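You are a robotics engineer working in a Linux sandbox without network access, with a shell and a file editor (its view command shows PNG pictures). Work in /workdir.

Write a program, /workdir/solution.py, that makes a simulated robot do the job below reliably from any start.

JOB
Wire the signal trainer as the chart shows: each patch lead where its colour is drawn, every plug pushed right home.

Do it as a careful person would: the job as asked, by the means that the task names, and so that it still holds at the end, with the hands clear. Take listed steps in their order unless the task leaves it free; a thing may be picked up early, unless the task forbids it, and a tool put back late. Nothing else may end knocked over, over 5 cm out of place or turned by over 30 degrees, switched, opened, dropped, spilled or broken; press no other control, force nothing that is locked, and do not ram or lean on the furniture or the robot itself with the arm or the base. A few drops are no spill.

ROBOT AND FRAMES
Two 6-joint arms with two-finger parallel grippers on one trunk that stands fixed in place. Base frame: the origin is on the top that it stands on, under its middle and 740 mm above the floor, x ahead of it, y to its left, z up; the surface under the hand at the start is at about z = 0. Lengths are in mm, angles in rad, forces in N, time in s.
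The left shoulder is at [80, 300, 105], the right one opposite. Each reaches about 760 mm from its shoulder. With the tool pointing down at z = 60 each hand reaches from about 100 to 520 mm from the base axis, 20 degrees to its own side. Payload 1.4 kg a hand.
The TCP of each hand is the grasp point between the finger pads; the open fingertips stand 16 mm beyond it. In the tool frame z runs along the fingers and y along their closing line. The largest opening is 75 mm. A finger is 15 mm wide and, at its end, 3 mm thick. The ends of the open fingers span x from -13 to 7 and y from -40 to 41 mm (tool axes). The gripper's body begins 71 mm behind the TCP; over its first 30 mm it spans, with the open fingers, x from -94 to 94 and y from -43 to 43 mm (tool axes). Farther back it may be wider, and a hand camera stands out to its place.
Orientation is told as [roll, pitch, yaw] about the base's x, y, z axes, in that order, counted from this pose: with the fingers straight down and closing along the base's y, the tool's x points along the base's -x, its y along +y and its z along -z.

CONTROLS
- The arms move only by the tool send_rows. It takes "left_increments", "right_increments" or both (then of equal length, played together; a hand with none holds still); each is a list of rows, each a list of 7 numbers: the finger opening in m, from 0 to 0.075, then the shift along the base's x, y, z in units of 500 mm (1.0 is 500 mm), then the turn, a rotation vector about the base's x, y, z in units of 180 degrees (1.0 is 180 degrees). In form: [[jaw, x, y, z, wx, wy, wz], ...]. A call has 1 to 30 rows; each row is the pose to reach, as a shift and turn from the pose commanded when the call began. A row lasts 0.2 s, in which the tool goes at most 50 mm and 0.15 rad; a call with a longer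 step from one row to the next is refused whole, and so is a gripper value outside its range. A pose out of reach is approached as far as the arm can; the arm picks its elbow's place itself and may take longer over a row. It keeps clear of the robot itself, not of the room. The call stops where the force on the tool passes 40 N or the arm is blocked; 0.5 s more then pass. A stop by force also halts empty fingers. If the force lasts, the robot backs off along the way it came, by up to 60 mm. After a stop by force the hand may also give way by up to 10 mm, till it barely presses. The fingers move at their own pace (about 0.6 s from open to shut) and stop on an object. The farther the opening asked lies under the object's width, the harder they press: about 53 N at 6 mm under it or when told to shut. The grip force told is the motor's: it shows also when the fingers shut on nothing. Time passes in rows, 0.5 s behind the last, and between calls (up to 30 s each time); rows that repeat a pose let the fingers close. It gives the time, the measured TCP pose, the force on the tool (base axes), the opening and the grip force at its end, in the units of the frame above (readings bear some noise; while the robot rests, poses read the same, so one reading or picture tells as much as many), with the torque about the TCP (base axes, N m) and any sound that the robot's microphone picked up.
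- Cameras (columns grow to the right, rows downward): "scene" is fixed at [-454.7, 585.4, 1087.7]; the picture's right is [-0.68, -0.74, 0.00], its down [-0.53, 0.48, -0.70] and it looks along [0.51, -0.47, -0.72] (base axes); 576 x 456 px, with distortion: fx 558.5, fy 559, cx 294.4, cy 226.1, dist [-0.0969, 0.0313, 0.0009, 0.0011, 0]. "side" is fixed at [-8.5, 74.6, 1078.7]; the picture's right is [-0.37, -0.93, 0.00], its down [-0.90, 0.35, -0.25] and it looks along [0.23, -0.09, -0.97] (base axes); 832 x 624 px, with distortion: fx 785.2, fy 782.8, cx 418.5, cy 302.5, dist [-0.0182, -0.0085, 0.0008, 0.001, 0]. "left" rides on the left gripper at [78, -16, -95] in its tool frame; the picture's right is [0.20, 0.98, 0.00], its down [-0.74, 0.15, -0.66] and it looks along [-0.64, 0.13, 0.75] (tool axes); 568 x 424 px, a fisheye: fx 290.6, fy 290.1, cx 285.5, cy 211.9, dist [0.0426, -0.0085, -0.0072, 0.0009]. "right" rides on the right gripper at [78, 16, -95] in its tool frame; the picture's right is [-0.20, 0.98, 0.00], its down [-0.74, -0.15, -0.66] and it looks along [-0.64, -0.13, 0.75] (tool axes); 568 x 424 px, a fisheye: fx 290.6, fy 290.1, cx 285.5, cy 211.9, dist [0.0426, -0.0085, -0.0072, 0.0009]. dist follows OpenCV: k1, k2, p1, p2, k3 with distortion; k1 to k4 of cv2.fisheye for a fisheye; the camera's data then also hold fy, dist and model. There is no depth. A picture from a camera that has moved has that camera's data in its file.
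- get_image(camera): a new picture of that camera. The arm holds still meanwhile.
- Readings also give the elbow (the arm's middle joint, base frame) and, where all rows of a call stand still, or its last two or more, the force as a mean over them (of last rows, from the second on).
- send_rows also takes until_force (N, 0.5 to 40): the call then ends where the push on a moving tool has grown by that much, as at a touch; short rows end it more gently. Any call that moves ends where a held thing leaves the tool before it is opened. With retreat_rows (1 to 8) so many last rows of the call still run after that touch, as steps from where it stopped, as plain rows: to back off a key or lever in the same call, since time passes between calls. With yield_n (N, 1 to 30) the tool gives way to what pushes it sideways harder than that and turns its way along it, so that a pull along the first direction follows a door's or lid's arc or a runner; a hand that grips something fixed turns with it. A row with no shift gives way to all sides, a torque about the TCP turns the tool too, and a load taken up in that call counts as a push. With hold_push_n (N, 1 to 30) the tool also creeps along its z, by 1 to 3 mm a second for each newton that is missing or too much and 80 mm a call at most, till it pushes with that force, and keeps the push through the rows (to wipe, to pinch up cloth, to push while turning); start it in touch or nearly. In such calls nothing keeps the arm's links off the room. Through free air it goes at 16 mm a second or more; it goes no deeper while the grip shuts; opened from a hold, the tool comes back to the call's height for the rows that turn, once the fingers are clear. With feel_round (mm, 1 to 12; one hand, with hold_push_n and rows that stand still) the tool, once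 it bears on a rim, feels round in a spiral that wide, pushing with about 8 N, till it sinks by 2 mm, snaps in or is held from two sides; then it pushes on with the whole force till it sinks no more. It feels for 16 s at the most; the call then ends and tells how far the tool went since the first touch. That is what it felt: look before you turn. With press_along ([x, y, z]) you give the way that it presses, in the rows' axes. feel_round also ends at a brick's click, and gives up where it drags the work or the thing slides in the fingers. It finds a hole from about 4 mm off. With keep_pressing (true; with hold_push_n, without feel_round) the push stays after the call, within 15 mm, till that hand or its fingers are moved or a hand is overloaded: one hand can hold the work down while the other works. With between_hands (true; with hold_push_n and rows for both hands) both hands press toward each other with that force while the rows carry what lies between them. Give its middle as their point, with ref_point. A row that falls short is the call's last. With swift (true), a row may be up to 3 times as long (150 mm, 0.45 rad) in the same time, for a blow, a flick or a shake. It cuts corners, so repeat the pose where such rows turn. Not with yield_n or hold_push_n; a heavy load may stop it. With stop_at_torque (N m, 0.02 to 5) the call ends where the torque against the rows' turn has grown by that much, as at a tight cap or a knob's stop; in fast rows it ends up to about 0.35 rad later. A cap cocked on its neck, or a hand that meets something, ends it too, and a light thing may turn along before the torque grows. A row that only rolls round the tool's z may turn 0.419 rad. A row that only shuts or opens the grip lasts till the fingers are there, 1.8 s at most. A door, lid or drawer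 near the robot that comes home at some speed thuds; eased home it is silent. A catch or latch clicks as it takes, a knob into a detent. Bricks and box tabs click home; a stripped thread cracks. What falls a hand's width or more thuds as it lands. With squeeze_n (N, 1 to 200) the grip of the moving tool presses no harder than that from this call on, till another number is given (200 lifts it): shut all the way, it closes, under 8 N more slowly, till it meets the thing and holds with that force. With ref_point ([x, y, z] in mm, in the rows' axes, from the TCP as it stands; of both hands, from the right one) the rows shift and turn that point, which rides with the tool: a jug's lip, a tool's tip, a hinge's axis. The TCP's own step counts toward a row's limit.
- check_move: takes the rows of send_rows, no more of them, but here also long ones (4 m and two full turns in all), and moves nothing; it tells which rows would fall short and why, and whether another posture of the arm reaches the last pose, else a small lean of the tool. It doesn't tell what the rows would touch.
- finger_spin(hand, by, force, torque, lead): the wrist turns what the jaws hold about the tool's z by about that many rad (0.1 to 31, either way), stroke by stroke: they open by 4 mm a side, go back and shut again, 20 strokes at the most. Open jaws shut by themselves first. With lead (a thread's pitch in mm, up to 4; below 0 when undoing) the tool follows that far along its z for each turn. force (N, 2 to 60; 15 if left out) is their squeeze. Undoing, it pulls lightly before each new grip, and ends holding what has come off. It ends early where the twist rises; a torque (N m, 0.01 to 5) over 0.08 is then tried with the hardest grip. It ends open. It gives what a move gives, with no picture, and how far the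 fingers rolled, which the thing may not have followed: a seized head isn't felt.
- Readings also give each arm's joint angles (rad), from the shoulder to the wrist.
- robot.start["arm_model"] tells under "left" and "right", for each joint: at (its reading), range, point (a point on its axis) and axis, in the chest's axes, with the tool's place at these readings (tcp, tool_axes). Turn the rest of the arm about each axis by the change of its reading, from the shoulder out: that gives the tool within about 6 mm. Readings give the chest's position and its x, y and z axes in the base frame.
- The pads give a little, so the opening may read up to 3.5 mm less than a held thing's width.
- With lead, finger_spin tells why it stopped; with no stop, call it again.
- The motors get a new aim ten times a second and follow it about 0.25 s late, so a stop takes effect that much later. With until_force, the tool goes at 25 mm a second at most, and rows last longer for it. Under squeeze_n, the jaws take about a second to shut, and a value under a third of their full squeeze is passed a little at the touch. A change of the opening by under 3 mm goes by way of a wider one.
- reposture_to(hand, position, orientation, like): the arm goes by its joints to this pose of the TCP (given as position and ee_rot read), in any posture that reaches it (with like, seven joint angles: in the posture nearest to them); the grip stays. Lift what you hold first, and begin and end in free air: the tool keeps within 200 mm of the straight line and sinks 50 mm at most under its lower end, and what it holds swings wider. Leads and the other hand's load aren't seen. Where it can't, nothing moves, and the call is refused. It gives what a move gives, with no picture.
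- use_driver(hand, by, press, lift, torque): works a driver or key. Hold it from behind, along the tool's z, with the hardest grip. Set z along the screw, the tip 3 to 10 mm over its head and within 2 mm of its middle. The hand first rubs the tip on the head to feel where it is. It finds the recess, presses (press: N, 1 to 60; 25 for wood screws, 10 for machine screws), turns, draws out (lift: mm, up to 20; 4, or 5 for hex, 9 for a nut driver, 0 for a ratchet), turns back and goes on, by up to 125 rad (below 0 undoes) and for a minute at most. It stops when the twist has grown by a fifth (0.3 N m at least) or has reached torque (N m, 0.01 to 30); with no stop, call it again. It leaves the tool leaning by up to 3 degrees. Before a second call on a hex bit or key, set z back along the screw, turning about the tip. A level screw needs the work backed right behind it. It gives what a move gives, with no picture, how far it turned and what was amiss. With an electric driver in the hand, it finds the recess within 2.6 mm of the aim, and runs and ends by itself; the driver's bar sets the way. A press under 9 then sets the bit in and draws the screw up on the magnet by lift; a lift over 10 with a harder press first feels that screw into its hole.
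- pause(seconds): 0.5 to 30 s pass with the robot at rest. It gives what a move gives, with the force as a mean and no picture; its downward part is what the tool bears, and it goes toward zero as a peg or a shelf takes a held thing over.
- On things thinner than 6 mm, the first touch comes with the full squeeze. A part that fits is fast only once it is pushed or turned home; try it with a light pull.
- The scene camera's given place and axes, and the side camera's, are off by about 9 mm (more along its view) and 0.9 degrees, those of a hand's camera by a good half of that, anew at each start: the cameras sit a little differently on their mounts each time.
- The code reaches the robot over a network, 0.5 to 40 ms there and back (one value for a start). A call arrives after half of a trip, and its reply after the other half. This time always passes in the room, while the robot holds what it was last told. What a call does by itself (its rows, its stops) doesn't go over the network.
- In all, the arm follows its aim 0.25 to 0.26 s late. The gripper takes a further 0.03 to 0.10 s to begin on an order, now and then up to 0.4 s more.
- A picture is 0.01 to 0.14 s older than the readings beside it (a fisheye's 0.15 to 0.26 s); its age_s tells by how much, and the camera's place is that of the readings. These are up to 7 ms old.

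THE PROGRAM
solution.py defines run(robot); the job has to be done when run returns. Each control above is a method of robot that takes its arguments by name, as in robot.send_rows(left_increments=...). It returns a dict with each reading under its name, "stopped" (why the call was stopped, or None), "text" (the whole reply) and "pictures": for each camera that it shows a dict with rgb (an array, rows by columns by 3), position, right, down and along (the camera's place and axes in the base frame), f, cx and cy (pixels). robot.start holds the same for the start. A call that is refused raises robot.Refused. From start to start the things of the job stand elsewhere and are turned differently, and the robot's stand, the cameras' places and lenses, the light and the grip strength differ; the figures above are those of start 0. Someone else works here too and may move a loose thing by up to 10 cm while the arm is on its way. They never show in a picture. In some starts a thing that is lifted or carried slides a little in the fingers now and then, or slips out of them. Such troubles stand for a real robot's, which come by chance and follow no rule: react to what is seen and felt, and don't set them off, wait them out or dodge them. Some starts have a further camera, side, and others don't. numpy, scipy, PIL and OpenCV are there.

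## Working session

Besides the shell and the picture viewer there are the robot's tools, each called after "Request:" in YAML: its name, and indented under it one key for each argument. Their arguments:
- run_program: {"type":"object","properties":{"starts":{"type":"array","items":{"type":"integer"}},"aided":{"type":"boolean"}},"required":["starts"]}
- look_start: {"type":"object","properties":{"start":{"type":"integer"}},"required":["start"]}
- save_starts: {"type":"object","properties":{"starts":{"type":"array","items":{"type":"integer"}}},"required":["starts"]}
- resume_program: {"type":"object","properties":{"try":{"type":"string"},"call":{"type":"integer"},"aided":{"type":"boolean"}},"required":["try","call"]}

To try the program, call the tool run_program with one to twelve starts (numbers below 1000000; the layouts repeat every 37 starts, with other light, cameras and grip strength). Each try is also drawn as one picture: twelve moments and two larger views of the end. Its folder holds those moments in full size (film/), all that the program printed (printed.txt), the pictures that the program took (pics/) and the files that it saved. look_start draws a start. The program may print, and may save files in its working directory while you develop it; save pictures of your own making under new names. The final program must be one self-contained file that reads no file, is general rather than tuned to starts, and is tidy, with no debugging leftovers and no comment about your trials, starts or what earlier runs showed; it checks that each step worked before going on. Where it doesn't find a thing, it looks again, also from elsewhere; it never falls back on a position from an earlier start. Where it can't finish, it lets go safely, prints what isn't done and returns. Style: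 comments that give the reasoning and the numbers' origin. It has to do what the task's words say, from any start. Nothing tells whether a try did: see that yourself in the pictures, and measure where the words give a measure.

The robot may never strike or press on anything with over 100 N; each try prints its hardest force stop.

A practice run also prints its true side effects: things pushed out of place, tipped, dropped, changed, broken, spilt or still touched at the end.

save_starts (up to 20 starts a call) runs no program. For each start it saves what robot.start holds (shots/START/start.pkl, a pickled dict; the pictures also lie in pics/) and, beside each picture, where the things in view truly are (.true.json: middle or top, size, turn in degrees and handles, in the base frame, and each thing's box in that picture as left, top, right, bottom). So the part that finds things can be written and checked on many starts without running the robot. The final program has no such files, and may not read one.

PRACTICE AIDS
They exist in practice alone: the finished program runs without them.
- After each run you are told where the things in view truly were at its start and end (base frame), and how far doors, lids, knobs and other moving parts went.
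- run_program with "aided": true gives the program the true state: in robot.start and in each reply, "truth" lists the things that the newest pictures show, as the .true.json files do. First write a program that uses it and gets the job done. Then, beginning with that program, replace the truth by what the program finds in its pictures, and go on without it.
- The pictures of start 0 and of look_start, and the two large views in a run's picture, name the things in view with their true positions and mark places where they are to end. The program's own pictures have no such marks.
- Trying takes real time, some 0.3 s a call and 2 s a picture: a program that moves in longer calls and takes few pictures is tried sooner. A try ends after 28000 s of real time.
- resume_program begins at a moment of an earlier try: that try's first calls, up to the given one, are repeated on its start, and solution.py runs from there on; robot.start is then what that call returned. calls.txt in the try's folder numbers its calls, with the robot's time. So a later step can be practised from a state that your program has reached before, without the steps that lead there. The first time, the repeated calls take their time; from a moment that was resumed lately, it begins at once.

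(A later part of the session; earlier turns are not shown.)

View /workdir/v/a.png

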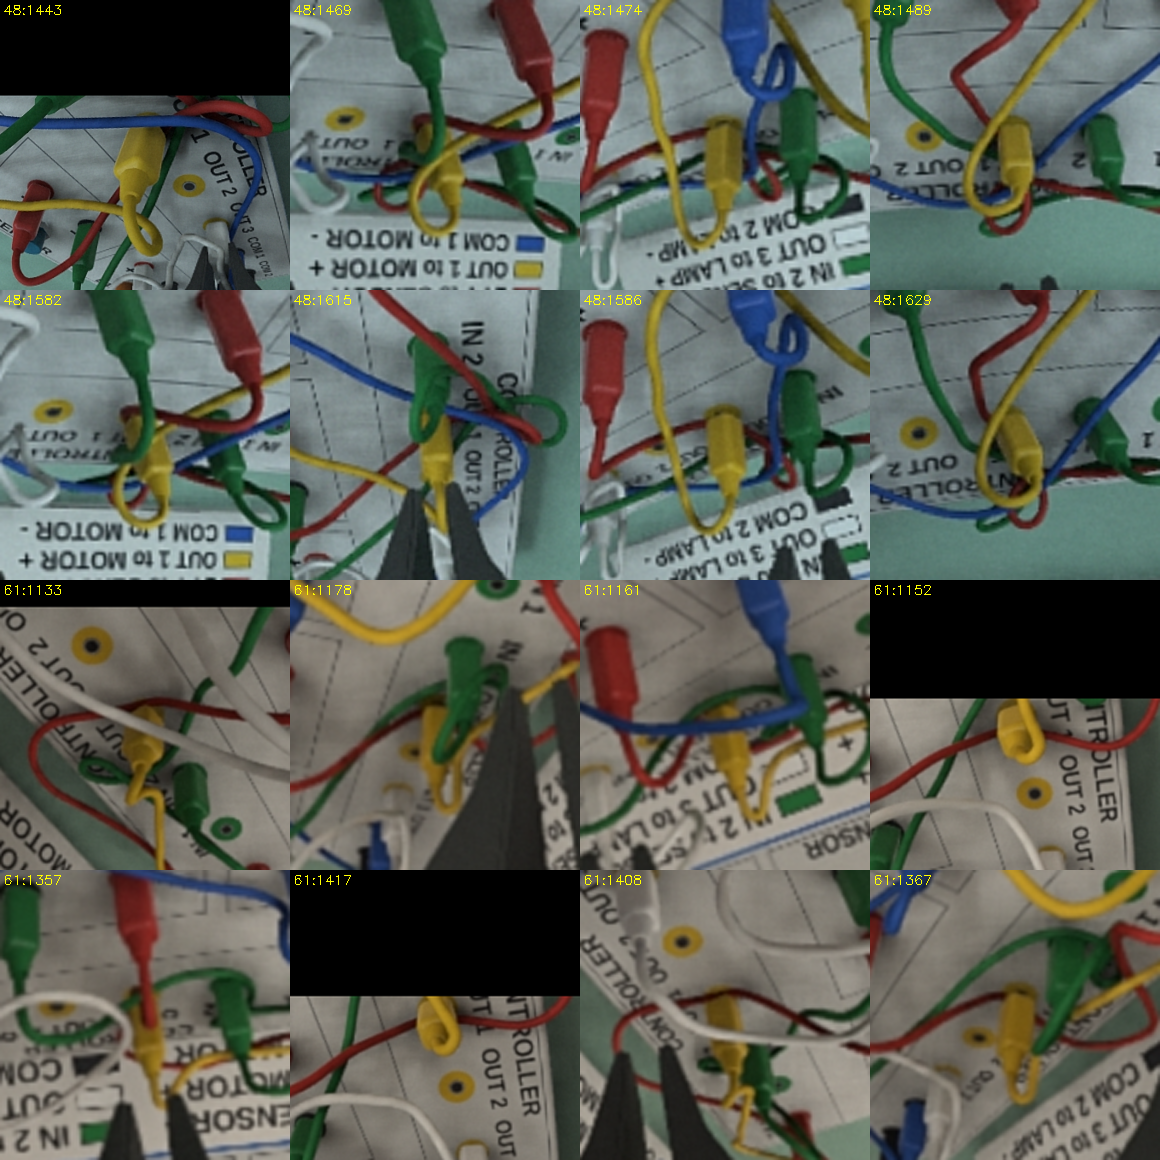

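```bash
cd /workdir && wc -l src/*.py && cat build.py && cat src/h_job.py
```

```text
   226 src/a_geom.py
   183 src/b_arm.py
   162 src/c_panel.py
   237 src/d_plug.py
   384 src/e_bench.py
    85 src/f_chart.py
   309 src/g_setup.py
   903 src/h_job.py
  2489 total
import glob,sys
def source(): return ''.join(open(f).read() for f in sorted(glob.glob('/workdir/src/*.py')))
if __name__=='__main__': open('/workdir/solution.py','w').write(source())


# ---------------------------------------------------------------- the job

Sighting = collections.namedtuple('Sighting', 'quality pose sure floor clutter')
Plan = collections.namedtuple('Plan', 'cost arm plug grasp tether socket slant')


# The mouth takes the pin from 1.5 mm off. Across the line of sight the tip is known to 0.8 mm;
# along it, these are the places (mm) that it tries.
ASIDE = 0, 0, 2.2, -2.2, 0, 4.4, -4.4, 1.1, -1.1, 6.6, -6.6


def upright(grip, slack=0.):
    """Whether a plug is held so that its pin shows and the hand can set it upright over the panel."""
    return 6 * DEG - slack < grip[3] < 36 * DEG + slack


def holding(arm):
    """Whether the fingers hold a plug's body: 12 mm across its sides, 16 across its corners."""
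    return 9.5 < arm.width < 16.8


class Job(Workplace):

    def __init__(self, robot):
        super().__init__(robot)
        self.seen = {}                  # colour: poses in which its loose plugs were last seen
        self.hints = {}                 # colour: where to search first
        self.tried = collections.defaultdict(list)      # colour: where a plug was taken in vain
        self.failures = collections.Counter()           # colour: setbacks since its last plug went in
        self.tangled = set()            # colours whose second plug is better laid out anew
        self.blocked = set()            # sockets that are to be freed of a cable
        self.proud = None               # sockets whose plugs were not right home when last examined
        self.crossed = {}               # socket: colour of the cable that was seen lying on it
        self.wrung = {colour: [0.] for colour in HUES}          # colour: the twists that its lead has had
        self.colour = self.taken = None                 # the lead in work, and how its plug was taken

    def bare(self, colour):
        return [socket for socket in self.wiring[colour] if socket not in self.bench.seated]

    def filled(self, colour):
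        return [socket for socket in self.wiring[colour] if socket in self.bench.seated]

    def takers(self, colour):
        """The arms that can fill any socket that a lead still needs."""
        return [arm for arm in self.workers
                if all(self.bench.slant_for(arm, socket) for socket in self.bare(colour))] or self.workers

    # ------------------------------------------------------------ finding a plug

    def in_reach_of_lead(self, colour, points):
        """Whether a loose plug can lie at these points, given where the lead's other end is."""
        filled = self.filled(colour)
        middle, reach = (SOCKETS[filled[0]], Tether.LENGTH) if filled else (MIDDLE, 480)
        return norm(self.bench.local(points) - middle) < reach

    def plugs_in(self, view, colour, earlier=None):
        """The loose plugs of a colour in this view, the plainest first.

        A plug that is not plainly flat is only placed for sure with an earlier view from elsewhere.
        """
        bench, (x, y), starts = self.bench, np.round(view.t[:2]), []
        sights = [(v, colour_layers(v, colour) * np.dstack([v.sight] + [v.sight * 0 + 1] * 3)) for v in (view, earlier) if v]
        for floor in (0., TOP):
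            spots = grid(x - 330, x + 330, y - 330, y + 330, 1., floor + 6)
            filled = smooth(sample(sights[0][1], view.project(spots))[..., 0], 3)
            middles = spots[::3, ::3][(filled[::3, ::3] > .6) & (smooth(filled, 15)[::3, ::3] < .7)]
            middles = middles[(bench.floor(middles) == floor) & self.in_reach_of_lead(colour, middles)]
            middles = middles[bench.shown(view.t, middles)]
            starts += [(start, floor) for start in (plug_candidates(*sights[0], middles) if len(middles) else ())]
        found, clutter = [], Clutter(bench, [v for v, _ in sights])
        for start, floor in starts:
            pose, quality = fit_plug(sights[:1], start, floor, .05)
            sure = quality > .76 and floor == 0
            if not sure:
                pose, quality = max([(pose, quality), fit_plug(sights[:1], pose, floor, .7)], key=lambda fit: fit[1])
            if not sure and earlier and quality > .35:
                # It may hang higher up on the same line of sight.
                ray = view.t - pose[:3]
                both = max((fit_plug(sights, pose + np.r_[lift * ray / ray[2], 0, 0, 0], floor, 1.) for lift in (0, 8, 20)),
                           key=lambda fit: fit[1])
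                if both[1] > max(.5 if floor else .4, .7 * quality):
                    (pose, quality), sure = both, True
            # On the panel, seated plugs, cables and print can pass for a lying plug in any one view.
            if floor == 0 or (bench.shown(view.t, pose[None, :3])[0] and (sure or not earlier)
                              and quality > (.68 if colour == 'white' else .52)):
                found.append(Sighting(quality, pose, sure, floor, clutter))
        found.sort(key=lambda plug: .3 * (plug.floor > 0 and not plug.sure) - plug.quality - .1 * plug.sure)
        found = [plug for i, plug in enumerate(found) if all(norm(plug.pose[:3] - o.pose[:3]) > 11.5 for o in found[:i])]
        DBG.plugs(self, view, colour, found)  #DBG
        # Plugs fit by 0.5 to 0.9; cables, print and shadows stay under 0.45.
        return [plug for plug in found if plug.quality > (.42 if plug.sure else .48)]

    def outlooks(self, spots):
        """Postures all over the bench, as (arm, motor angles, price, how well each spot shows)."""
        bench = self.bench
        targets = bench.world(grid(-250, 71, -300, 301, 80.).reshape(-1, 3))
        for arm in self.workers:
            lens = arm.mount.at(*arm.camera())
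            lens.arm, lens.width = arm, SHUT
            sight = cv2.erode(open_sight(lens), np.ones((41, 41)), borderValue=0)
            for target in targets[[norm(spots - target).min() < 70 for target in targets]]:
                q, cost = bench.viewpoints(arm, target, (210, 260), 135, tilts=(-30, -15, 0, 15))
                for i in np.argsort(cost + 2 * bench.random.random(len(q)))[:3]:
                    if cost[i] < np.inf:
                        p, R = arm.place(q[i])
                        eye = p + R @ lens.t
                        shows = sample(sight, lens.project((spots - p) @ R)) * ramp(norm(spots - eye), 380, 260)
                        shows[shows > 0] *= bench.shown(eye, spots[shows > 0])
                        yield arm, q[i], cost[i], shows

    def search(self, colour):
        """Yields the plugs seen in one view after another, each showing the most that has not been seen yet."""
        bench = self.bench
        spots = bench.world(grid(-400, 260, -420, 421, 16.).reshape(-1, 3))
        spots[:, 2] = bench.floor(spots) + 6
        spots = spots[self.in_reach_of_lead(colour, spots) & (bench.clearance(spots) > 3)]
        # Likely places are where the plug was last known to be, and near the trainer.
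        unseen = ((.15 + ramp(norm(spots - self.hints.get(colour, bench.t)), 200, 0))
                  * (1 + 2 * ramp(box_distance(bench.local(spots), *CASE), 120, 0)))
        outlooks = list(self.outlooks(spots))
        for _ in range(min(12, len(outlooks))):
            arm, q, _, shows = outlooks.pop(np.argmax([
                shows @ unseen / (1 + .15 * cost + .1 * norm(q - arm.q) + .3 * (arm is not self.active))
                for arm, q, cost, shows in outlooks]))
            arm.jaw = SHUT
            with contextlib.suppress(Setback):
                self.travel(arm, q, 135, hold=2)
                view = self.look(arm)
                unseen *= 1 - .85 * shows
                yield self.plugs_in(view, colour)

    def jinx(self, colour, plug):
        """A surcharge for each time that taking a plug from there came to nothing."""
        return sum(3.5 for at in self.tried[colour] if norm(at - plug.pose[:3]) < 28)

    def plan(self, colour, loyalty):
        """The cheapest way to take one of the plugs seen, turn it and bring it over a socket, or None.

        A change of arms is priced at `loyalty`.
        """
        bench, plugs, plans = self.bench, self.seen[colour], []
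        # The nearer free socket comes first, so that the lead's other end is not dragged along.
        socket, other = sorted(self.wiring[colour], key=lambda i: (
            i in bench.seated, norm(bench.world(SOCKETS[i]) - plugs[0].pose[:3])))
        fixed = other in bench.seated
        for arm in self.workers:
            for slant in filter(None, [bench.slant_for(arm, socket)]):
                for plug in [plug for plug in plugs[:2] if plug.floor <= plugs[0].floor]:
                    at = plug.pose[:3]
                    anchor = bench.world(SOCKETS[other]) + 45 * UP if fixed else at - 120 * heading(plug.pose[3])
                    # Of two plugs, the one on the socket's side leaves the other uncovered.
                    covers = max(unit(o.pose[:3] - at) @ unit(bench.world(SOCKETS[socket]) - at) for o in plugs)
                    extra = (1.5 * ramp(covers, 0, .4) + loyalty * (arm is not self.active)
                             + 12 * ramp(plug.quality, .7, .4) + self.jinx(colour, plug))
                    grasps = sorted((grasp for opening in OPENINGS for grasp in bench.grasps(arm, plug, opening)),
                                    key=lambda grasp: grasp.cost)
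                    for way in (1, -1):
                        for grasp in [grasp for grasp in grasps if grasp.grip[3] * way > 0][:1]:
                            if plans and grasp.cost + extra > min(plan.cost for plan in plans):
                                continue
                            tether = Tether(arm, arm.solve(grasp.p, grasp.R), way, anchor, fixed)
                            for pivot, _, p, R, _ in bench.pivots(arm, grasp.grip, slant, at, tether)[:1]:
                                insertion = bench.insertions(arm, socket, [slant], tether.after(arm.solve(p, R)))[0][0]
                                plans.append(Plan(extra + grasp.cost + pivot + insertion, arm, plug, grasp, tether, socket, slant))
        DBG.say('plans', *['%s %s %.1f/%.1f' % (p.arm.hand, 'MP'[int(p.grasp.grip[3] > 0)], p.grasp.cost, p.cost) for p in plans])  #DBG
        return min(plans, key=lambda plan: plan.cost, default=None)

    def approach(self, colour):
        """Finds a loose plug and looks at it from close by till its pose is sure.

        Returns the plug and the plan for it, if there is one.
        """
        views, search = [], filter(None, self.search(colour))
        for attempt in range(9):
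            if not self.seen.get(colour):
                self.seen[colour], views = next(search, None), []
            if not self.seen[colour]:
                raise Lost('no loose %s plug was found' % colour)
            plan = self.plan(colour, 3. if views else .4)
            plug = plan.plug if plan else self.seen[colour][0]
            at = plug.pose[:3]
            arm = plan.arm if plan else min(self.workers, key=lambda arm: norm(at - arm.kin.base))
            views = [view for view in views if view.arm is arm and norm(view.t - at) < 260]
            if views and (plug.sure or len(views) > 2) or attempt > 7:
                self.hints[colour] = at
                return plug, plan
            arm.jaw = OPENINGS[0]
            view = self.look_at(arm, at, (150, 170, 200), plug.floor + 45, unlike=views,
                                near=plan and arm.solve(plan.grasp.p, plan.grasp.R))
            self.seen[colour] = self.plugs_in(view, colour, views[-1] if views else None) if view else []
            views += [view] if view else []

    # ------------------------------------------------------------ taking and turning it

    def hover(self, arm, plug, grasp):
        """Brings the open fingers over a plug and looks once more.

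        Returns the grasp, moved with the plug, or None if the plug is not there any more.
        """
        bench, (_, p, R, _, arm.jaw) = self.bench, grasp
        # The way down passes the trainer's edge, so it keeps aside if that is near.
        aside = np.vstack([0 * UP, 7 * heading(np.arange(8) * np.pi / 4)])
        room = bench.room(arm, arm.solve(p + aside[:, None] + np.array([[30], [50]]) * UP, R), arm.jaw, plug.floor)
        self.travel(arm, arm.solve(p + 30 * UP + aside[np.argmax(np.minimum(room.min(1), 9) - norm(aside) / 20)], R), hold=2)
        view = self.look(arm)
        layers = colour_layers(view, self.colour)
        if not bench.shown(view.t, plug.pose[None, :3])[0]:
            return grasp

        def outline(x, blur):
            poses = plug.pose + x @ np.eye(6)[[0, 1, 3]]
            return plug_fit(view, layers, poses[:, :3], plug_axes(poses), blur,
                            lambda points: sample(view.sight, view.project(points)))

        def fit(doubt):
            def score(x, blur):
                support, length = outline(x, blur)
                return support - .2 * length - ((x / doubt) ** 2).sum(1)
            x = optimise(score, np.zeros(3), doubt)
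            return np.divide(*np.add(outline(x[None], 1.5), [[0], [10]]))[0], x
        # The hand may have brushed the cable on its way; a plug that has moved far must show plainly.
        quality, x = fit(np.array([3, 3, .15]))
        if quality < .7 * plug.quality:
            quality, x = max((quality, x), fit(np.array([8, 8, .25])), key=lambda found: found[0])
        DBG.say('over it', x * [1, 1, 1 / DEG], 'q %.2f of %.2f' % (quality, plug.quality))  #DBG
        DBG.box(view, plug.pose + x @ np.eye(6)[[0, 1, 3]], 'over')  #DBG
        if quality < np.interp(norm(x[:2]), [6, 9], [.5, .75]) * plug.quality or norm(x[:2]) > 16 or abs(x[2]) > 25 * DEG:
            return None
        at, swing = plug.pose[:3], turn(2, x[2])
        moved = grasp._replace(p=at + vec(x[0], x[1], 0) + swing @ (p - at), R=swing @ R)
        q = arm.solve(moved.p, moved.R)
        return moved if arm.kin.margin(q) > .02 and bench.room(arm, q, arm.jaw, plug.floor) > -2 else grasp

    def lower(self, arm, plug, grasp):
        """Lowers the open fingers about a plug, till their tips are on the floor if it lies there."""
        _, p, R, _, opening = grasp
        touch = p + (tip_drop(R, opening) - tip_drop(R, 12)) * UP
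        arm.follow(np.vstack([arm.straight(touch + 17 * UP, R), arm.solve(touch + 7 * UP, R)]), step=7)
        DBG.say('down', arm.pose[0] - touch, arm.force)  #DBG
        for beyond in np.array([8, 8, 14]) * (p[2] - tip_drop(R, 12) < plug.floor + 4):
            if arm.force[2] > 9:        # going down freely, friction shows as 2 to 4 N
< truncated lines 257-639 >
...* DEG]), trust=10. * smooth_swing)[1] > 15
            if (upright(arm.held) and (plain or smooth_swing)
                    and self.bench.insertions(arm, plan.socket, arm.held[3:], middle=arm.held[:3])):
                break
        else:
            raise Setback('the plug did not turn upright')
        arm.grip(0., squeeze_n=200)
        self.insert(arm, plan.socket)
        self.failures[colour], self.tried[colour] = 0, []
        self.tangled.discard(colour)

    # ------------------------------------------------------------ checking and mending

    def examine(self, sockets):
        """Looks at {socket: colour} from several sides and notes which have their plug.

        Returns those whose plugs stand proud. A squeezed cable lifts a plug by as little as 1 mm,
        which only tells together with that cable being seen at its foot.
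        """
        bench, views = self.bench, []
        shown, rises, aimed = collections.defaultdict(list), collections.defaultdict(list), collections.Counter()
        cables = dict.fromkeys(sockets, np.zeros((2, len(BRIGHT), 1)))

        def touched(i):
            """For each colour, the chance that its cable lies at the plug: 0.78 by one view, 0.89 by three."""
            return ((cables[i][0] + .4) / (cables[i][1] + .8)).max(1)

        def doubtful(i):
            sure = len(rises[i]) > 2 or len(rises[i]) == 2 and max(rises[i]) <= PROUD
            maybe = .75 < touched(i).max() < .88 and max(rises[i], default=0) > .7
            return aimed[i] < 3 and (maybe or not sure or max(shown[i], default=0) < .6)

        def proud(i):
            if touched(i).max() > .88:
                return not rises[i] or np.median(rises[i]) > .7
            # The white plug's shaded edge makes it seem 0.5 mm higher.
            return (len(rises[i]) > (touched(i).max() < .75)
                    and sorted(rises[i])[(len(rises[i]) - 1) // 2] > PROUD + .5 * (sockets[i] == 'white'))
        while any(map(doubtful, sockets)):
            socket = min(filter(doubtful, sockets), key=lambda i: len(rises[i]) + aimed[i])
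            aimed[socket] += 1
            target = bench.world(SOCKETS[socket])
            arm = min(self.workers, key=lambda arm: norm(target - arm.kin.base) + 150 * (arm is not self.active))
            arm.jaw = SHUT
            view = self.look_at(arm, target, (220, 250), 155, unlike=views, tilts=(-35, -25, -15))
            views += [view] if view else []
            placed = view and self.place_view(view)
            if placed:
                layers = all_layers(placed)
                for i, rise in self.rises(placed, layers, sockets).items():
                    rises[i].append(rise)
                for i, colour in sockets.items():
                    cables[i] = cables[i] + foot_cables(placed, layers, i, colour)
                    if sample(placed.sight, placed.project(SOCKETS[i] + np.outer([0, 26], UP))).all():
                        shown[i].append(standing(placed, layers[colour], i))
        DBG.say('== EXAMINED', len(views), {i: (int(max(shown[i], default=-.1) * 10), np.array(rises[i]).tolist(), BRIGHT[touched(i).argmax()][0] + '%d' % (100 * touched(i).max())) for i in sockets})  #DBG
        for i, colour in sockets.items():
            self.crossed[i] = BRIGHT[touched(i).argmax()] if touched(i).max() > .75 else None
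            if max(shown[i], default=0) > .7:
                bench.seated[i] = colour
            elif len(shown[i]) > 2 and max(shown[i]) < .45:
                bench.seated.pop(i, None)
        return [i for i in sockets if i in bench.seated and proud(i)]

    def holds(self, socket, angle=0.):
        """Ways to grip a seated plug by its sides and turn it by an angle, as (price, arm, camera side, slant)."""
        bench, swing = self.bench, np.linspace(0, angle, 1 + int(abs(angle) / .25))
        for arm, quarter, slant in itertools.product(self.workers, range(4), np.arange(12, 31, 3) * DEG):
            side = bench.yaw + bench.twists.get(socket, 0.) + quarter * np.pi / 2
            ways = bench.insertions(arm, socket, [slant], sides=side + swing, opening=24)
            if len(ways) == len(swing):
                yield ways[-1][0] + 2 * (arm is not self.active), arm, side, slant

    def grip_seated(self, socket, arm, side, slant):
        """Grips a seated plug; returns the socket's mouth, the tool's axes and the grip."""
        body, grip = (COLLAR_HEIGHT + HALF_BODY[0]) * UP, PAD + GRIP_BACK * vec(np.sin(slant), 0, np.cos(slant))
        R, arm.jaw = tool_axes(side, -slant), 24.
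        self.travel(arm, arm.solve(self.bench.world(SOCKETS[socket]) + body + 40 * UP - R @ grip, R), hold=2)
        mouth, up = self.sight_socket(self.look(arm), socket)
        R = exp_rot(np.cross(UP, up)) @ R
        p = mouth + body - R @ grip
        for _ in range(3):
            arm.glide(p, R, step=7)
            DBG.say('about it', arm.pose[0] - p, arm.force)  #DBG
            if norm(arm.pose[0] - p) < 3.5 or arm.force[2] > 9:
                break
        if norm(arm.pose[0] - p) > 7:
            raise Setback('the fingers did not get about the plug')
        arm.grip(0., squeeze_n=200)
        DBG.say('gripped it', arm.width)  #DBG
        if not holding(arm):
            raise Setback('the fingers missed the plug')
        p, axes = arm.pose
        return mouth, R, np.r_[(mouth + body - p) @ axes * [1, 0, 1], slant]

    def unplug(self, socket):
        """Pulls a seated plug just out; returns arm, camera side, mouth and axes."""
        ways = sorted(self.holds(socket), key=lambda way: way[0])
        if not ways:
            raise Setback('the plug in socket %s cannot be gripped' % LABELS[socket])
        _, arm, side, slant = ways[0]
        mouth, R, arm.held = self.grip_seated(socket, arm, side, slant)
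        if not self.withdraw(arm, mouth):
            arm.held = None
            raise Setback('the plug does not come out')
        del self.bench.seated[socket]
        return arm, side, mouth, R

    def wring(self, colour):
        """Turns a plug of a lead in its socket.

        A twisted lead lies down on the panel in a loop that springs back whenever it is swept
        aside; with another twist, the loop lies elsewhere.
        """
        twists = self.wrung[colour]
        ways = [(price + abs(twists[-1] + angle) + 8 * ramp(abs(twists[-1] + angle - np.array(twists)), 100 * DEG, 0).sum(),
                 socket, angle, *way)
                for socket in self.filled(colour) for angle in np.array([-100, -60, 60, 100]) * DEG
                for price, *way in self.holds(socket, angle)]
        if not ways:
            raise Setback('no plug of the %s lead can be turned' % colour)
        _, socket, angle, arm, side, slant = min(ways, key=lambda way: way[0])
        DBG.say('== WRING', colour, socket, arm.hand, angle / DEG, 'side', wrap(side - self.bench.yaw) / DEG, slant / DEG)  #DBG
        mouth, _, grip = self.grip_seated(socket, arm, side, slant)
        p, R = arm.pose
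        # Aimed 2 mm low, the hand keeps the plug down; if the plug is fast, the soft wrist tells.
        for swing in turn(2, np.linspace(0, angle, 9)[1:]):
            arm.glide(mouth + swing @ (p - mouth) - 2 * UP, swing @ R, step=8, touching=True)
            DBG.say('swing', arm.pose[0] - mouth - swing @ (p - mouth), (abs(arm.aim - arm.q) * 1e3).round(), arm.force, arm.width)  #DBG
            if arm.stopped or abs(arm.aim - arm.q)[5] > .1:
                break
        twists.append(twists[-1] + wrap(bearing(arm.pose[1][:, 1]) - bearing(R[:, 1])))
        self.bench.twists[socket] = bearing(arm.pose[1][:, 1]) - self.bench.yaw
        arm.held, arm.sounds = grip, ''
        self.press(arm, mouth, [14])
        arm.play([arm.q], touching=True)
        self.let_go(arm)

    def unblock(self, socket):
        """Looks which cable lies on a bare socket, and moves it."""
        self.examine({socket: self.colour})
        if self.crossed[socket]:
            self.wring(self.crossed[socket])

    def reseat(self, socket):
        """Frees the cable that is pinched under a plug."""
        DBG.say('== RESEAT', socket)  #DBG
        arm, side, mouth, R = self.unplug(socket)
        self.stir(arm, mouth, R, 26)
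        arm.glide(mouth + 7 * UP - R @ held_tip(arm.held), R, hold=2)
        self.seat(arm, socket, side, stirs=1)

    def open_spot(self, arm):
        """A place for the free end of the lead in work, clear in all recent views."""
        clutters = [Clutter(self.bench, [view]) for view in self.recent]
        return self.bench.open_spot(arm, (self.filled(self.colour) + self.bare(self.colour))[0],
                                    lambda points: np.max([clutter(points) for clutter in clutters], 0),
                                    self.takers(self.colour))

    def rehang(self, colour):
        """Pulls out a lead's only seated plug, lifts the whole lead, lays its free end down in the
        open and seats the plug again."""
        DBG.say('== REHANG', colour)  #DBG
        bench = self.bench
        self.tangled.discard(colour)
        self.examine({socket: colour for socket in self.wiring[colour]})
        if len(self.filled(colour)) != 1:
            return
        socket, spot = self.filled(colour)[0], self.open_spot(self.active or self.workers[-1])
        arm, _, mouth, _ = self.unplug(socket)
        self.seen[colour], self.hints[colour], self.tried[colour] = [], spot, []
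        # With its plugs the lead hangs down 390 mm; it has to clear the arches of the others.
        self.travel(arm, bench.over(arm, mouth, (500, 470, 440), arm.q), 140)
        DBG.outside(self)  #DBG
        for place, heights in ((spot, (500, 470, 440)), (spot, (330, 300)), ((spot + mouth) / 2, (230, 200))):
            if self.advance(arm, [bench.over(arm, place, heights, arm.q)]):
                raise Setback('the lead is caught')
            DBG.say('hang', bench.local(place), bench.local(arm.pose[0]), arm.q * 100)  #DBG
            DBG.outside(self)  #DBG
        self.insert(arm, socket)

    def recover(self):
        """After a setback: lays a held plug down and lets go. Where it was taken is best, as the way
        back unwinds its cable."""
        arm = self.active
        if arm is None:
            return
        arm.play([arm.q], touching=True, hold=0)
        for taken in (self.taken, None) if arm.held is not None and holding(arm) else ():
            with contextlib.suppress(Setback):
                p, R = (taken.p, taken.R) if taken else arm.place(self.bench.over(arm, self.open_spot(arm), (45, 60), arm.q))
                self.travel(arm, arm.solve(p + UP * max(8, 8 - (p + R @ held_tip(arm.held))[2]), R))
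                break
        if arm.held is not None:
            self.hints[self.colour] = arm.pose[0] * [1, 1, 0]
        self.let_go(arm)

    # ------------------------------------------------------------ the whole job

    def attempt(self, colour, step, subject):
        """Runs one step of the work on a lead. After a setback, the hands are left free for the next."""
        DBG.check(self, colour)  #DBG
        self.colour, self.bench.restless = colour, 1.5 * min(self.failures[colour], 2)
        try:
            if self.shaken:
                self.locate_trainer()
            return step(subject)
        # A refused call, an empty choice or a degenerate fit is a setback like any other.
        except (Setback, self.robot.Refused, LookupError, ValueError) as setback:
            DBG.setback(self, setback)  #DBG
            self.failures[colour] += 1
            if isinstance(setback, Lost) or self.failures[colour] % 4 == 3:
                self.tangled.add(colour)
            self.shaken = True
            self.recover()

    def in_time(self):
        return max(arm.reply['time'] for arm in self.arms) < 4200

    def wire(self, views):
        for colour in self.wiring:
            for view in views:
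                self.seen[colour] = [plug for plug in self.plugs_in(view, colour) if plug.floor == 0]
                if self.seen[colour]:
                    break
        self.connect_all()

    def connect_all(self):
        """Works until an examination finds every plug home; a stubborn lead is put off till the next round."""
        # Leads to the middle sockets go first, before other cables lie across these. The black and
        # the white one are the hardest to see on the panel and go last.
        order = sorted(self.wiring, key=lambda colour: (
            GREYS.index(colour) if colour in GREYS else -1,
            sorted(norm(SOCKETS[list(self.wiring[colour])] - MIDDLE).round())))
        sockets = {socket: colour for colour in order for socket in self.wiring[colour]}
        reseated = collections.Counter()
        for patience in range(5, 60, 4):
            for colour in order:
                while self.bare(colour) and self.failures[colour] < patience and self.in_time():
                    tangled = colour in self.tangled and self.filled(colour)
                    self.attempt(colour, self.rehang if tangled else self.connect, colour)
                    while self.blocked:
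                        self.attempt(colour, self.unblock, self.blocked.pop())
                if colour == 'yellow' and patience == 5: DBG.trial(self)  #DBG
            if len(self.bench.seated) == len(sockets):
                self.proud = self.attempt(order[0], self.examine, sockets)
                mend = [socket for socket in self.proud or () if reseated[socket] < 5]
                if self.proud is not None and not mend and len(self.bench.seated) == len(sockets):
                    return
                for socket in mend if self.in_time() else ():
                    if reseated[socket] and self.crossed[socket]:
                        self.attempt(self.crossed[socket], self.wring, self.crossed[socket])
                    reseated[socket] += 1
                    self.attempt(sockets[socket], self.reseat, socket)
            if not self.in_time():
                return

    def finish(self):
        """Takes the hands clear and tells what is left undone."""
        DBG.say('== DONE', len(self.bench.seated), 't', DBG.robot.t)  #DBG
        with contextlib.suppress(Setback):
            if self.active:
                self.park(self.active)
        undone = ['the %s plug is not in %s' % (colour, LABELS[i]) for colour in self.wiring for i in self.bare(colour)]
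        undone += ['the plug in %s may not be right home' % LABELS[i] for i in self.proud or ()]
        undone += ['the %s hand is not clear' % arm.hand for arm in self.arms if arm is self.active]
        print('Not done: ' + '; '.join(undone or ['no lead is plugged in']) if undone or not self.wiring
              else 'All leads are plugged in as the chart shows.')


def run(robot):
    robot = DBG.begin(robot)  #DBG
    job = Job(robot)
    try:
        job.wire(job.prepare())
    except (Setback, robot.Refused) as setback:
        print('Stopped:', setback)
    job.finish()
```

```bash
cd /workdir && sed -n 205,420p src/h_job.py
```

```text
        room = bench.room(arm, arm.solve(p + aside[:, None] + np.array([[30], [50]]) * UP, R), arm.jaw, plug.floor)
        self.travel(arm, arm.solve(p + 30 * UP + aside[np.argmax(np.minimum(room.min(1), 9) - norm(aside) / 20)], R), hold=2)
        view = self.look(arm)
        layers = colour_layers(view, self.colour)
        if not bench.shown(view.t, plug.pose[None, :3])[0]:
            return grasp

        def outline(x, blur):
            poses = plug.pose + x @ np.eye(6)[[0, 1, 3]]
            return plug_fit(view, layers, poses[:, :3], plug_axes(poses), blur,
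                            lambda points: sample(view.sight, view.project(points)))

        def fit(doubt):
            def score(x, blur):
                support, length = outline(x, blur)
                return support - .2 * length - ((x / doubt) ** 2).sum(1)
            x = optimise(score, np.zeros(3), doubt)
            return np.divide(*np.add(outline(x[None], 1.5), [[0], [10]]))[0], x
        # The hand may have brushed the cable on its way; a plug that has moved far must show plainly.
        quality, x = fit(np.array([3, 3, .15]))
        if quality < .7 * plug.quality:
            quality, x = max((quality, x), fit(np.array([8, 8, .25])), key=lambda found: found[0])
        DBG.say('over it', x * [1, 1, 1 / DEG], 'q %.2f of %.2f' % (quality, plug.quality))  #DBG
        DBG.box(view, plug.pose + x @ np.eye(6)[[0, 1, 3]], 'over')  #DBG
        if quality < np.interp(norm(x[:2]), [6, 9], [.5, .75]) * plug.quality or norm(x[:2]) > 16 or abs(x[2]) > 25 * DEG:
            return None
        at, swing = plug.pose[:3], turn(2, x[2])
        moved = grasp._replace(p=at + vec(x[0], x[1], 0) + swing @ (p - at), R=swing @ R)
        q = arm.solve(moved.p, moved.R)
        return moved if arm.kin.margin(q) > .02 and bench.room(arm, q, arm.jaw, plug.floor) > -2 else grasp

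    def lower(self, arm, plug, grasp):
        """Lowers the open fingers about a plug, till their tips are on the floor if it lies there."""
        _, p, R, _, opening = grasp
        touch = p + (tip_drop(R, opening) - tip_drop(R, 12)) * UP
        arm.follow(np.vstack([arm.straight(touch + 17 * UP, R), arm.solve(touch + 7 * UP, R)]), step=7)
        DBG.say('down', arm.pose[0] - touch, arm.force)  #DBG
        for beyond in np.array([8, 8, 14]) * (p[2] - tip_drop(R, 12) < plug.floor + 4):
            if arm.force[2] > 9:        # going down freely, friction shows as 2 to 4 N
                break
            arm.glide(touch - beyond * UP, R, step=7)
            DBG.say('down', arm.pose[0] - touch, arm.force)  #DBG
            if (arm.pose[0] - touch)[2] < 3:
                break
        if (arm.pose[0] - touch)[2] > 5.5:
            raise Setback('the fingers came down on something')

    def relocate(self, colour, plug):
        """Takes a hemmed-in plug as it can be had and lays it down in the open."""
        bench, at, options = self.bench, plug.pose[:3], []
        filled, takers = self.filled(colour), self.takers(colour)
        anchor = bench.world(SOCKETS[filled[0]]) if filled else at - 120 * heading(plug.pose[3])
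        for arm in self.workers:
            grasp = bench.any_grasp(arm, plug)
            for price, *way in bench.clearings(arm, plug, grasp, anchor, takers)[:1] if grasp.cost < np.inf else ():
                options.append((2 * grasp.cost + price + 2 * (arm is not self.active), arm, grasp, *way))
        if not options:
            raise Lost('the %s plug lies where the hands cannot get at it' % colour)
        price, arm, grasp, p, R, laid = min(options, key=lambda option: option[0])
        DBG.say('== MOVE', colour, arm.hand, 'cost', grasp.cost, price, 'at', bench.local(at), 'to', bench.local(laid.pose[:3]), 'open', grasp.opening, 'along', (grasp.p + grasp.R @ PAD - at) @ plug_axes(plug.pose)[:, 0])  #DBG
        self.seen[colour] = [plug._replace(sure=False)]
        grasp = self.hover(arm, plug, grasp) or self.failures[colour] % 2 and grasp
        if not grasp:
            return
        self.lower(arm, plug, grasp)
        arm.play([arm.q], touching=True, hold=0)
        arm.grip(0., squeeze_n=25)
        arm.glide(grasp.p + 20 * UP, grasp.R, step=10)
        DBG.say('got', arm.width, arm.squeeze)  #DBG
        if arm.width < 1.5 and arm.squeeze < 10:        # the cable right behind the plug reads as no width, but will do
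            raise Setback('the fingers missed the plug')
        self.travel(arm, arm.solve(p + 18 * UP, R), 45)
        arm.glide(p + 2 * UP, R, step=7)
        self.let_go(arm)
        self.seen[colour] = [laid]

    def close_lightly(self, arm):
        """Shuts the fingers with 4 N, while the shoulder takes the load off their tips."""
        ease, eased = np.array([0, -.5, 0, 0, 0, 0]) * PLAY, 0
        arm.send([arm.q + ease], touching=True)
        arm.grip(14.5, squeeze_n=200)   # too narrow for the plug to stand on its edge
        for _ in range(8):
            arm.grip(0., squeeze_n=4)
            if arm.squeeze > 9 and arm.width > 9:   # a grip can be made harder but not lighter
                arm.grip(14.8, squeeze_n=200)
            elif arm.width > 12.5 and eased < 3:    # the fingertips still rub on the table
                arm.send([arm.q + arm.lag + ease], touching=True)
                eased += 1
            else:
                break

    def rolled(self, arm, plug, grasp):
        """Yields a grasp, then the same with the hand rolled by 22 degrees to either side, as far as there is room."""
        yield grasp
        axis, across = heading(plug.pose[3]), heading(plug.pose[3] + np.pi / 2)
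        present = np.arctan(grasp.R[2, 1] / (grasp.R[:, 1] @ across))
        for roll in np.array([22, -22]) * DEG * (1 if np.sin(4 * plug.pose[5]) >= 0 else -1):
            R = exp_rot((roll - present) * axis) @ grasp.R
            p = grasp.p + (grasp.R - R) @ PAD * [1, 1, 0] + (tip_drop(R, 12) - tip_drop(grasp.R, 12)) * UP
            q = arm.solve(p, R)
            if abs(roll - present) > 8 * DEG and arm.kin.margin(q) > .02 and self.bench.room(arm, q, 22, plug.floor) > -2:
                arm.grip(22., squeeze_n=200)
                yield grasp._replace(p=p, R=R, opening=22.)

    def take(self, arm, plug, grasp):
        """Grips a lying plug so lightly that it can still be turned between the pads.

        Its cable may hold it rolled; gripped by two edges it would slip out later.
        """
        self.seen[self.colour] = [other._replace(sure=False) for other in self.seen[self.colour] if other is not plug]
        for grasp in self.rolled(arm, plug, grasp):
            self.lower(arm, plug, grasp)
            self.close_lightly(arm)
            DBG.say('gripped', arm.pose[0] - grasp.p, arm.width, arm.squeeze)  #DBG
            if arm.width < 13.2:
                break
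        if not 9.5 < arm.width < 13.2:
            raise Setback('the plug was not gripped by its sides')
        arm.held, self.taken = grasp.grip, grasp
        arm.glide(grasp.p + 30 * UP, grasp.R, hold=2)
        if arm.squeeze > 10 or not holding(arm):
            raise Setback('the plug was not gripped by its body')
        DBG.grip(self, arm)  #DBG

    def pivot(self, arm, goal):
        """Pushes the pin against a wall of the trainer while the hand swings over it.

        Returns whether the hand went as it should with the pin on the wall.
        """
        way = np.sign(goal - arm.held[3])       # the plug ends about 4 degrees short of the hand's swing
        for _, push, p, R, grips in self.bench.pivots(arm, arm.held, goal + way * 3 * DEG, arm.pose[0], arm.tether)[:1]:
            before = p[0] - 12 * push
            self.travel(arm, arm.solve(before, R[0]), 75)
            if abs(arm.pose[0][2] - before[2]) > 2.5:
                arm.glide(before, R[0], step=5)
            q, tips, lag, leads = arm.solve(p, R), held_tip(grips), arm.lag, []
            for change in np.diff(q, axis=0, prepend=[arm.q]):
                lag = np.where(abs(change) > .003, PLAY * np.sign(change), lag)
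                leads.append(lag)
            # The plug turns at 1 to 7 N. The push starts low and grows by what the hand is left
            # behind, at 4 mm a newton in the soft wrist.
            force = 1.
            for stage in [(0, 1, 2), (3, 4), (5, 6), (7,)] + [(8,)] * 7:
                arm.play([arm.pushing(p[i], R[i], force * push, tips[i]) + leads[i] for i in stage], step=6, touching=True)
                i = stage[-1]
                short = p[i] + R[i] @ PAD - arm.pose[0] - arm.pose[1] @ PAD
                DBG.say('pivot', i, force, 'short', short @ push, short[2], arm.width, arm.squeeze)  #DBG
                if arm.stopped or i == 8 and short @ push < 2 or force > 9:
                    break
                force = max(force + min(2., .2 * short @ push), 0.)
            if short @ push > 18:
                raise Setback('the hand was held back from the wall')
            # Turned toward the camera, it also slides about 5 mm deeper in between the fingers.
            slide = 4.2 * max(goal - arm.held[3], 0)
            arm.held = turned(arm.held, [goal - way * np.clip(short @ push, -6, 15) / 40])[0] - [0, 0, slide, 0]
            self.stand_back(arm, push)
            DBG.say('pivoted at', self.bench.local(p[-1]), 'wound, spare', np.array(arm.tether.along(arm.q[None]))[1:, 0] / [DEG, 1])  #DBG
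            return abs(short @ push) < 5
        raise Setback('no wall is in reach to turn the plug against')

    def stand_back(self, arm, push):
        """Leaves the wall and, if there is room, tips the hand till the plug shows against the table."""
        p, R = arm.pose
        back, tilt = combos([20., 45.], np.array([0, 15, 30]) * DEG)
        p, R = p - back[:, None] * push + 12 * UP, R @ turn(1, tilt)
        behind = p + 110 * unit(apply(R, held_tip(arm.held) - arm.mount.t))
        cost = (self.bench.cost(arm, arm.solve(p, R)[:, None], 12, tether=arm.tether) + tilt + back / 100
                + 2 * ramp(self.bench.clearance(behind), 20, -10))
        best = cost.argmin()
        arm.play([arm.q, *arm.straight(p[best], R[best])], step=15, hold=2)

    def inspect(self, arm, doubt, distance_doubt=2., trust=10., least=5.):
        """Looks at the held plug and corrects its grip, which may be `doubt` off.

        One picture tells little about the tip's distance from the camera, so this has its own
        doubt. A fit needs `least` mm of outline, and one of a quite different slant `trust` mm more
        than the expected. Returns the view and the outline: about 45 mm, or less if black or white.
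        """
        if not holding(arm):
            raise Setback('the plug slipped from the fingers')
        view, before = self.look(arm), arm.held
        lens, layers = view.at(*arm.camera()), colour_layers(view, self.colour)

        def fit(guess, doubt, distance_doubt):
            def score(x, blur):
                support, length = plug_fit(lens, layers, *held_plug(x), blur, lambda at: past_fingers(lens.t, at, 12))
                farther = norm(held_tip(x) - lens.t) - norm(held_tip(guess) - lens.t)
                return (support - .2 * length - 2 * (((x - guess) / doubt) ** 2).sum(-1)
                        - 2 * (farther / distance_doubt) ** 2)
            grip = optimise(score, guess, 1.3 * doubt, size=300)
            return score(grip[None], 1.5)[0], grip
        near = fit(before, doubt, distance_doubt)
        far = max((fit(guess, np.array([3.5, .7, 3.5, 8 * DEG]), 4.) for guess in turned(before, np.arange(-60, 101, 20) * DEG)),
                  key=lambda fit: fit[0])
        score, grip = far if far[0] > max(near[0] + trust, 10) else near
        arm.held = grip if score > least else before
        DBG.held(self, arm, view, self.colour, before, lens, (near[0], far[0], far[1][3] / DEG))  #DBG
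        return view, score

    # ------------------------------------------------------------ plugging it in

    def place_view(self, view):
        """A view in the trainer's frame, placed by the panel's print; None if cables hide that."""
        return self.print.register(view.within(self.bench.t, self.bench.R))

    def sight_socket(self, view, socket):
        """Where the socket's mouth lies in the arm's own coordinates, and which way is truly up."""
        placed, expected = self.place_view(view), self.bench.world(SOCKETS[socket])
        if placed is None:              # the calibration alone is good to 2 mm
            DBG.say('no print')  #DBG
            return expected, UP
        mouth = view.t + view.R @ placed.R.T @ (SOCKETS[socket] - placed.t)
        self.shaken |= norm(mouth - expected) > 6
        DBG.sight(self, view, placed, socket, mouth)  #DBG
        return mouth, view.R @ placed.R.T @ UP
```

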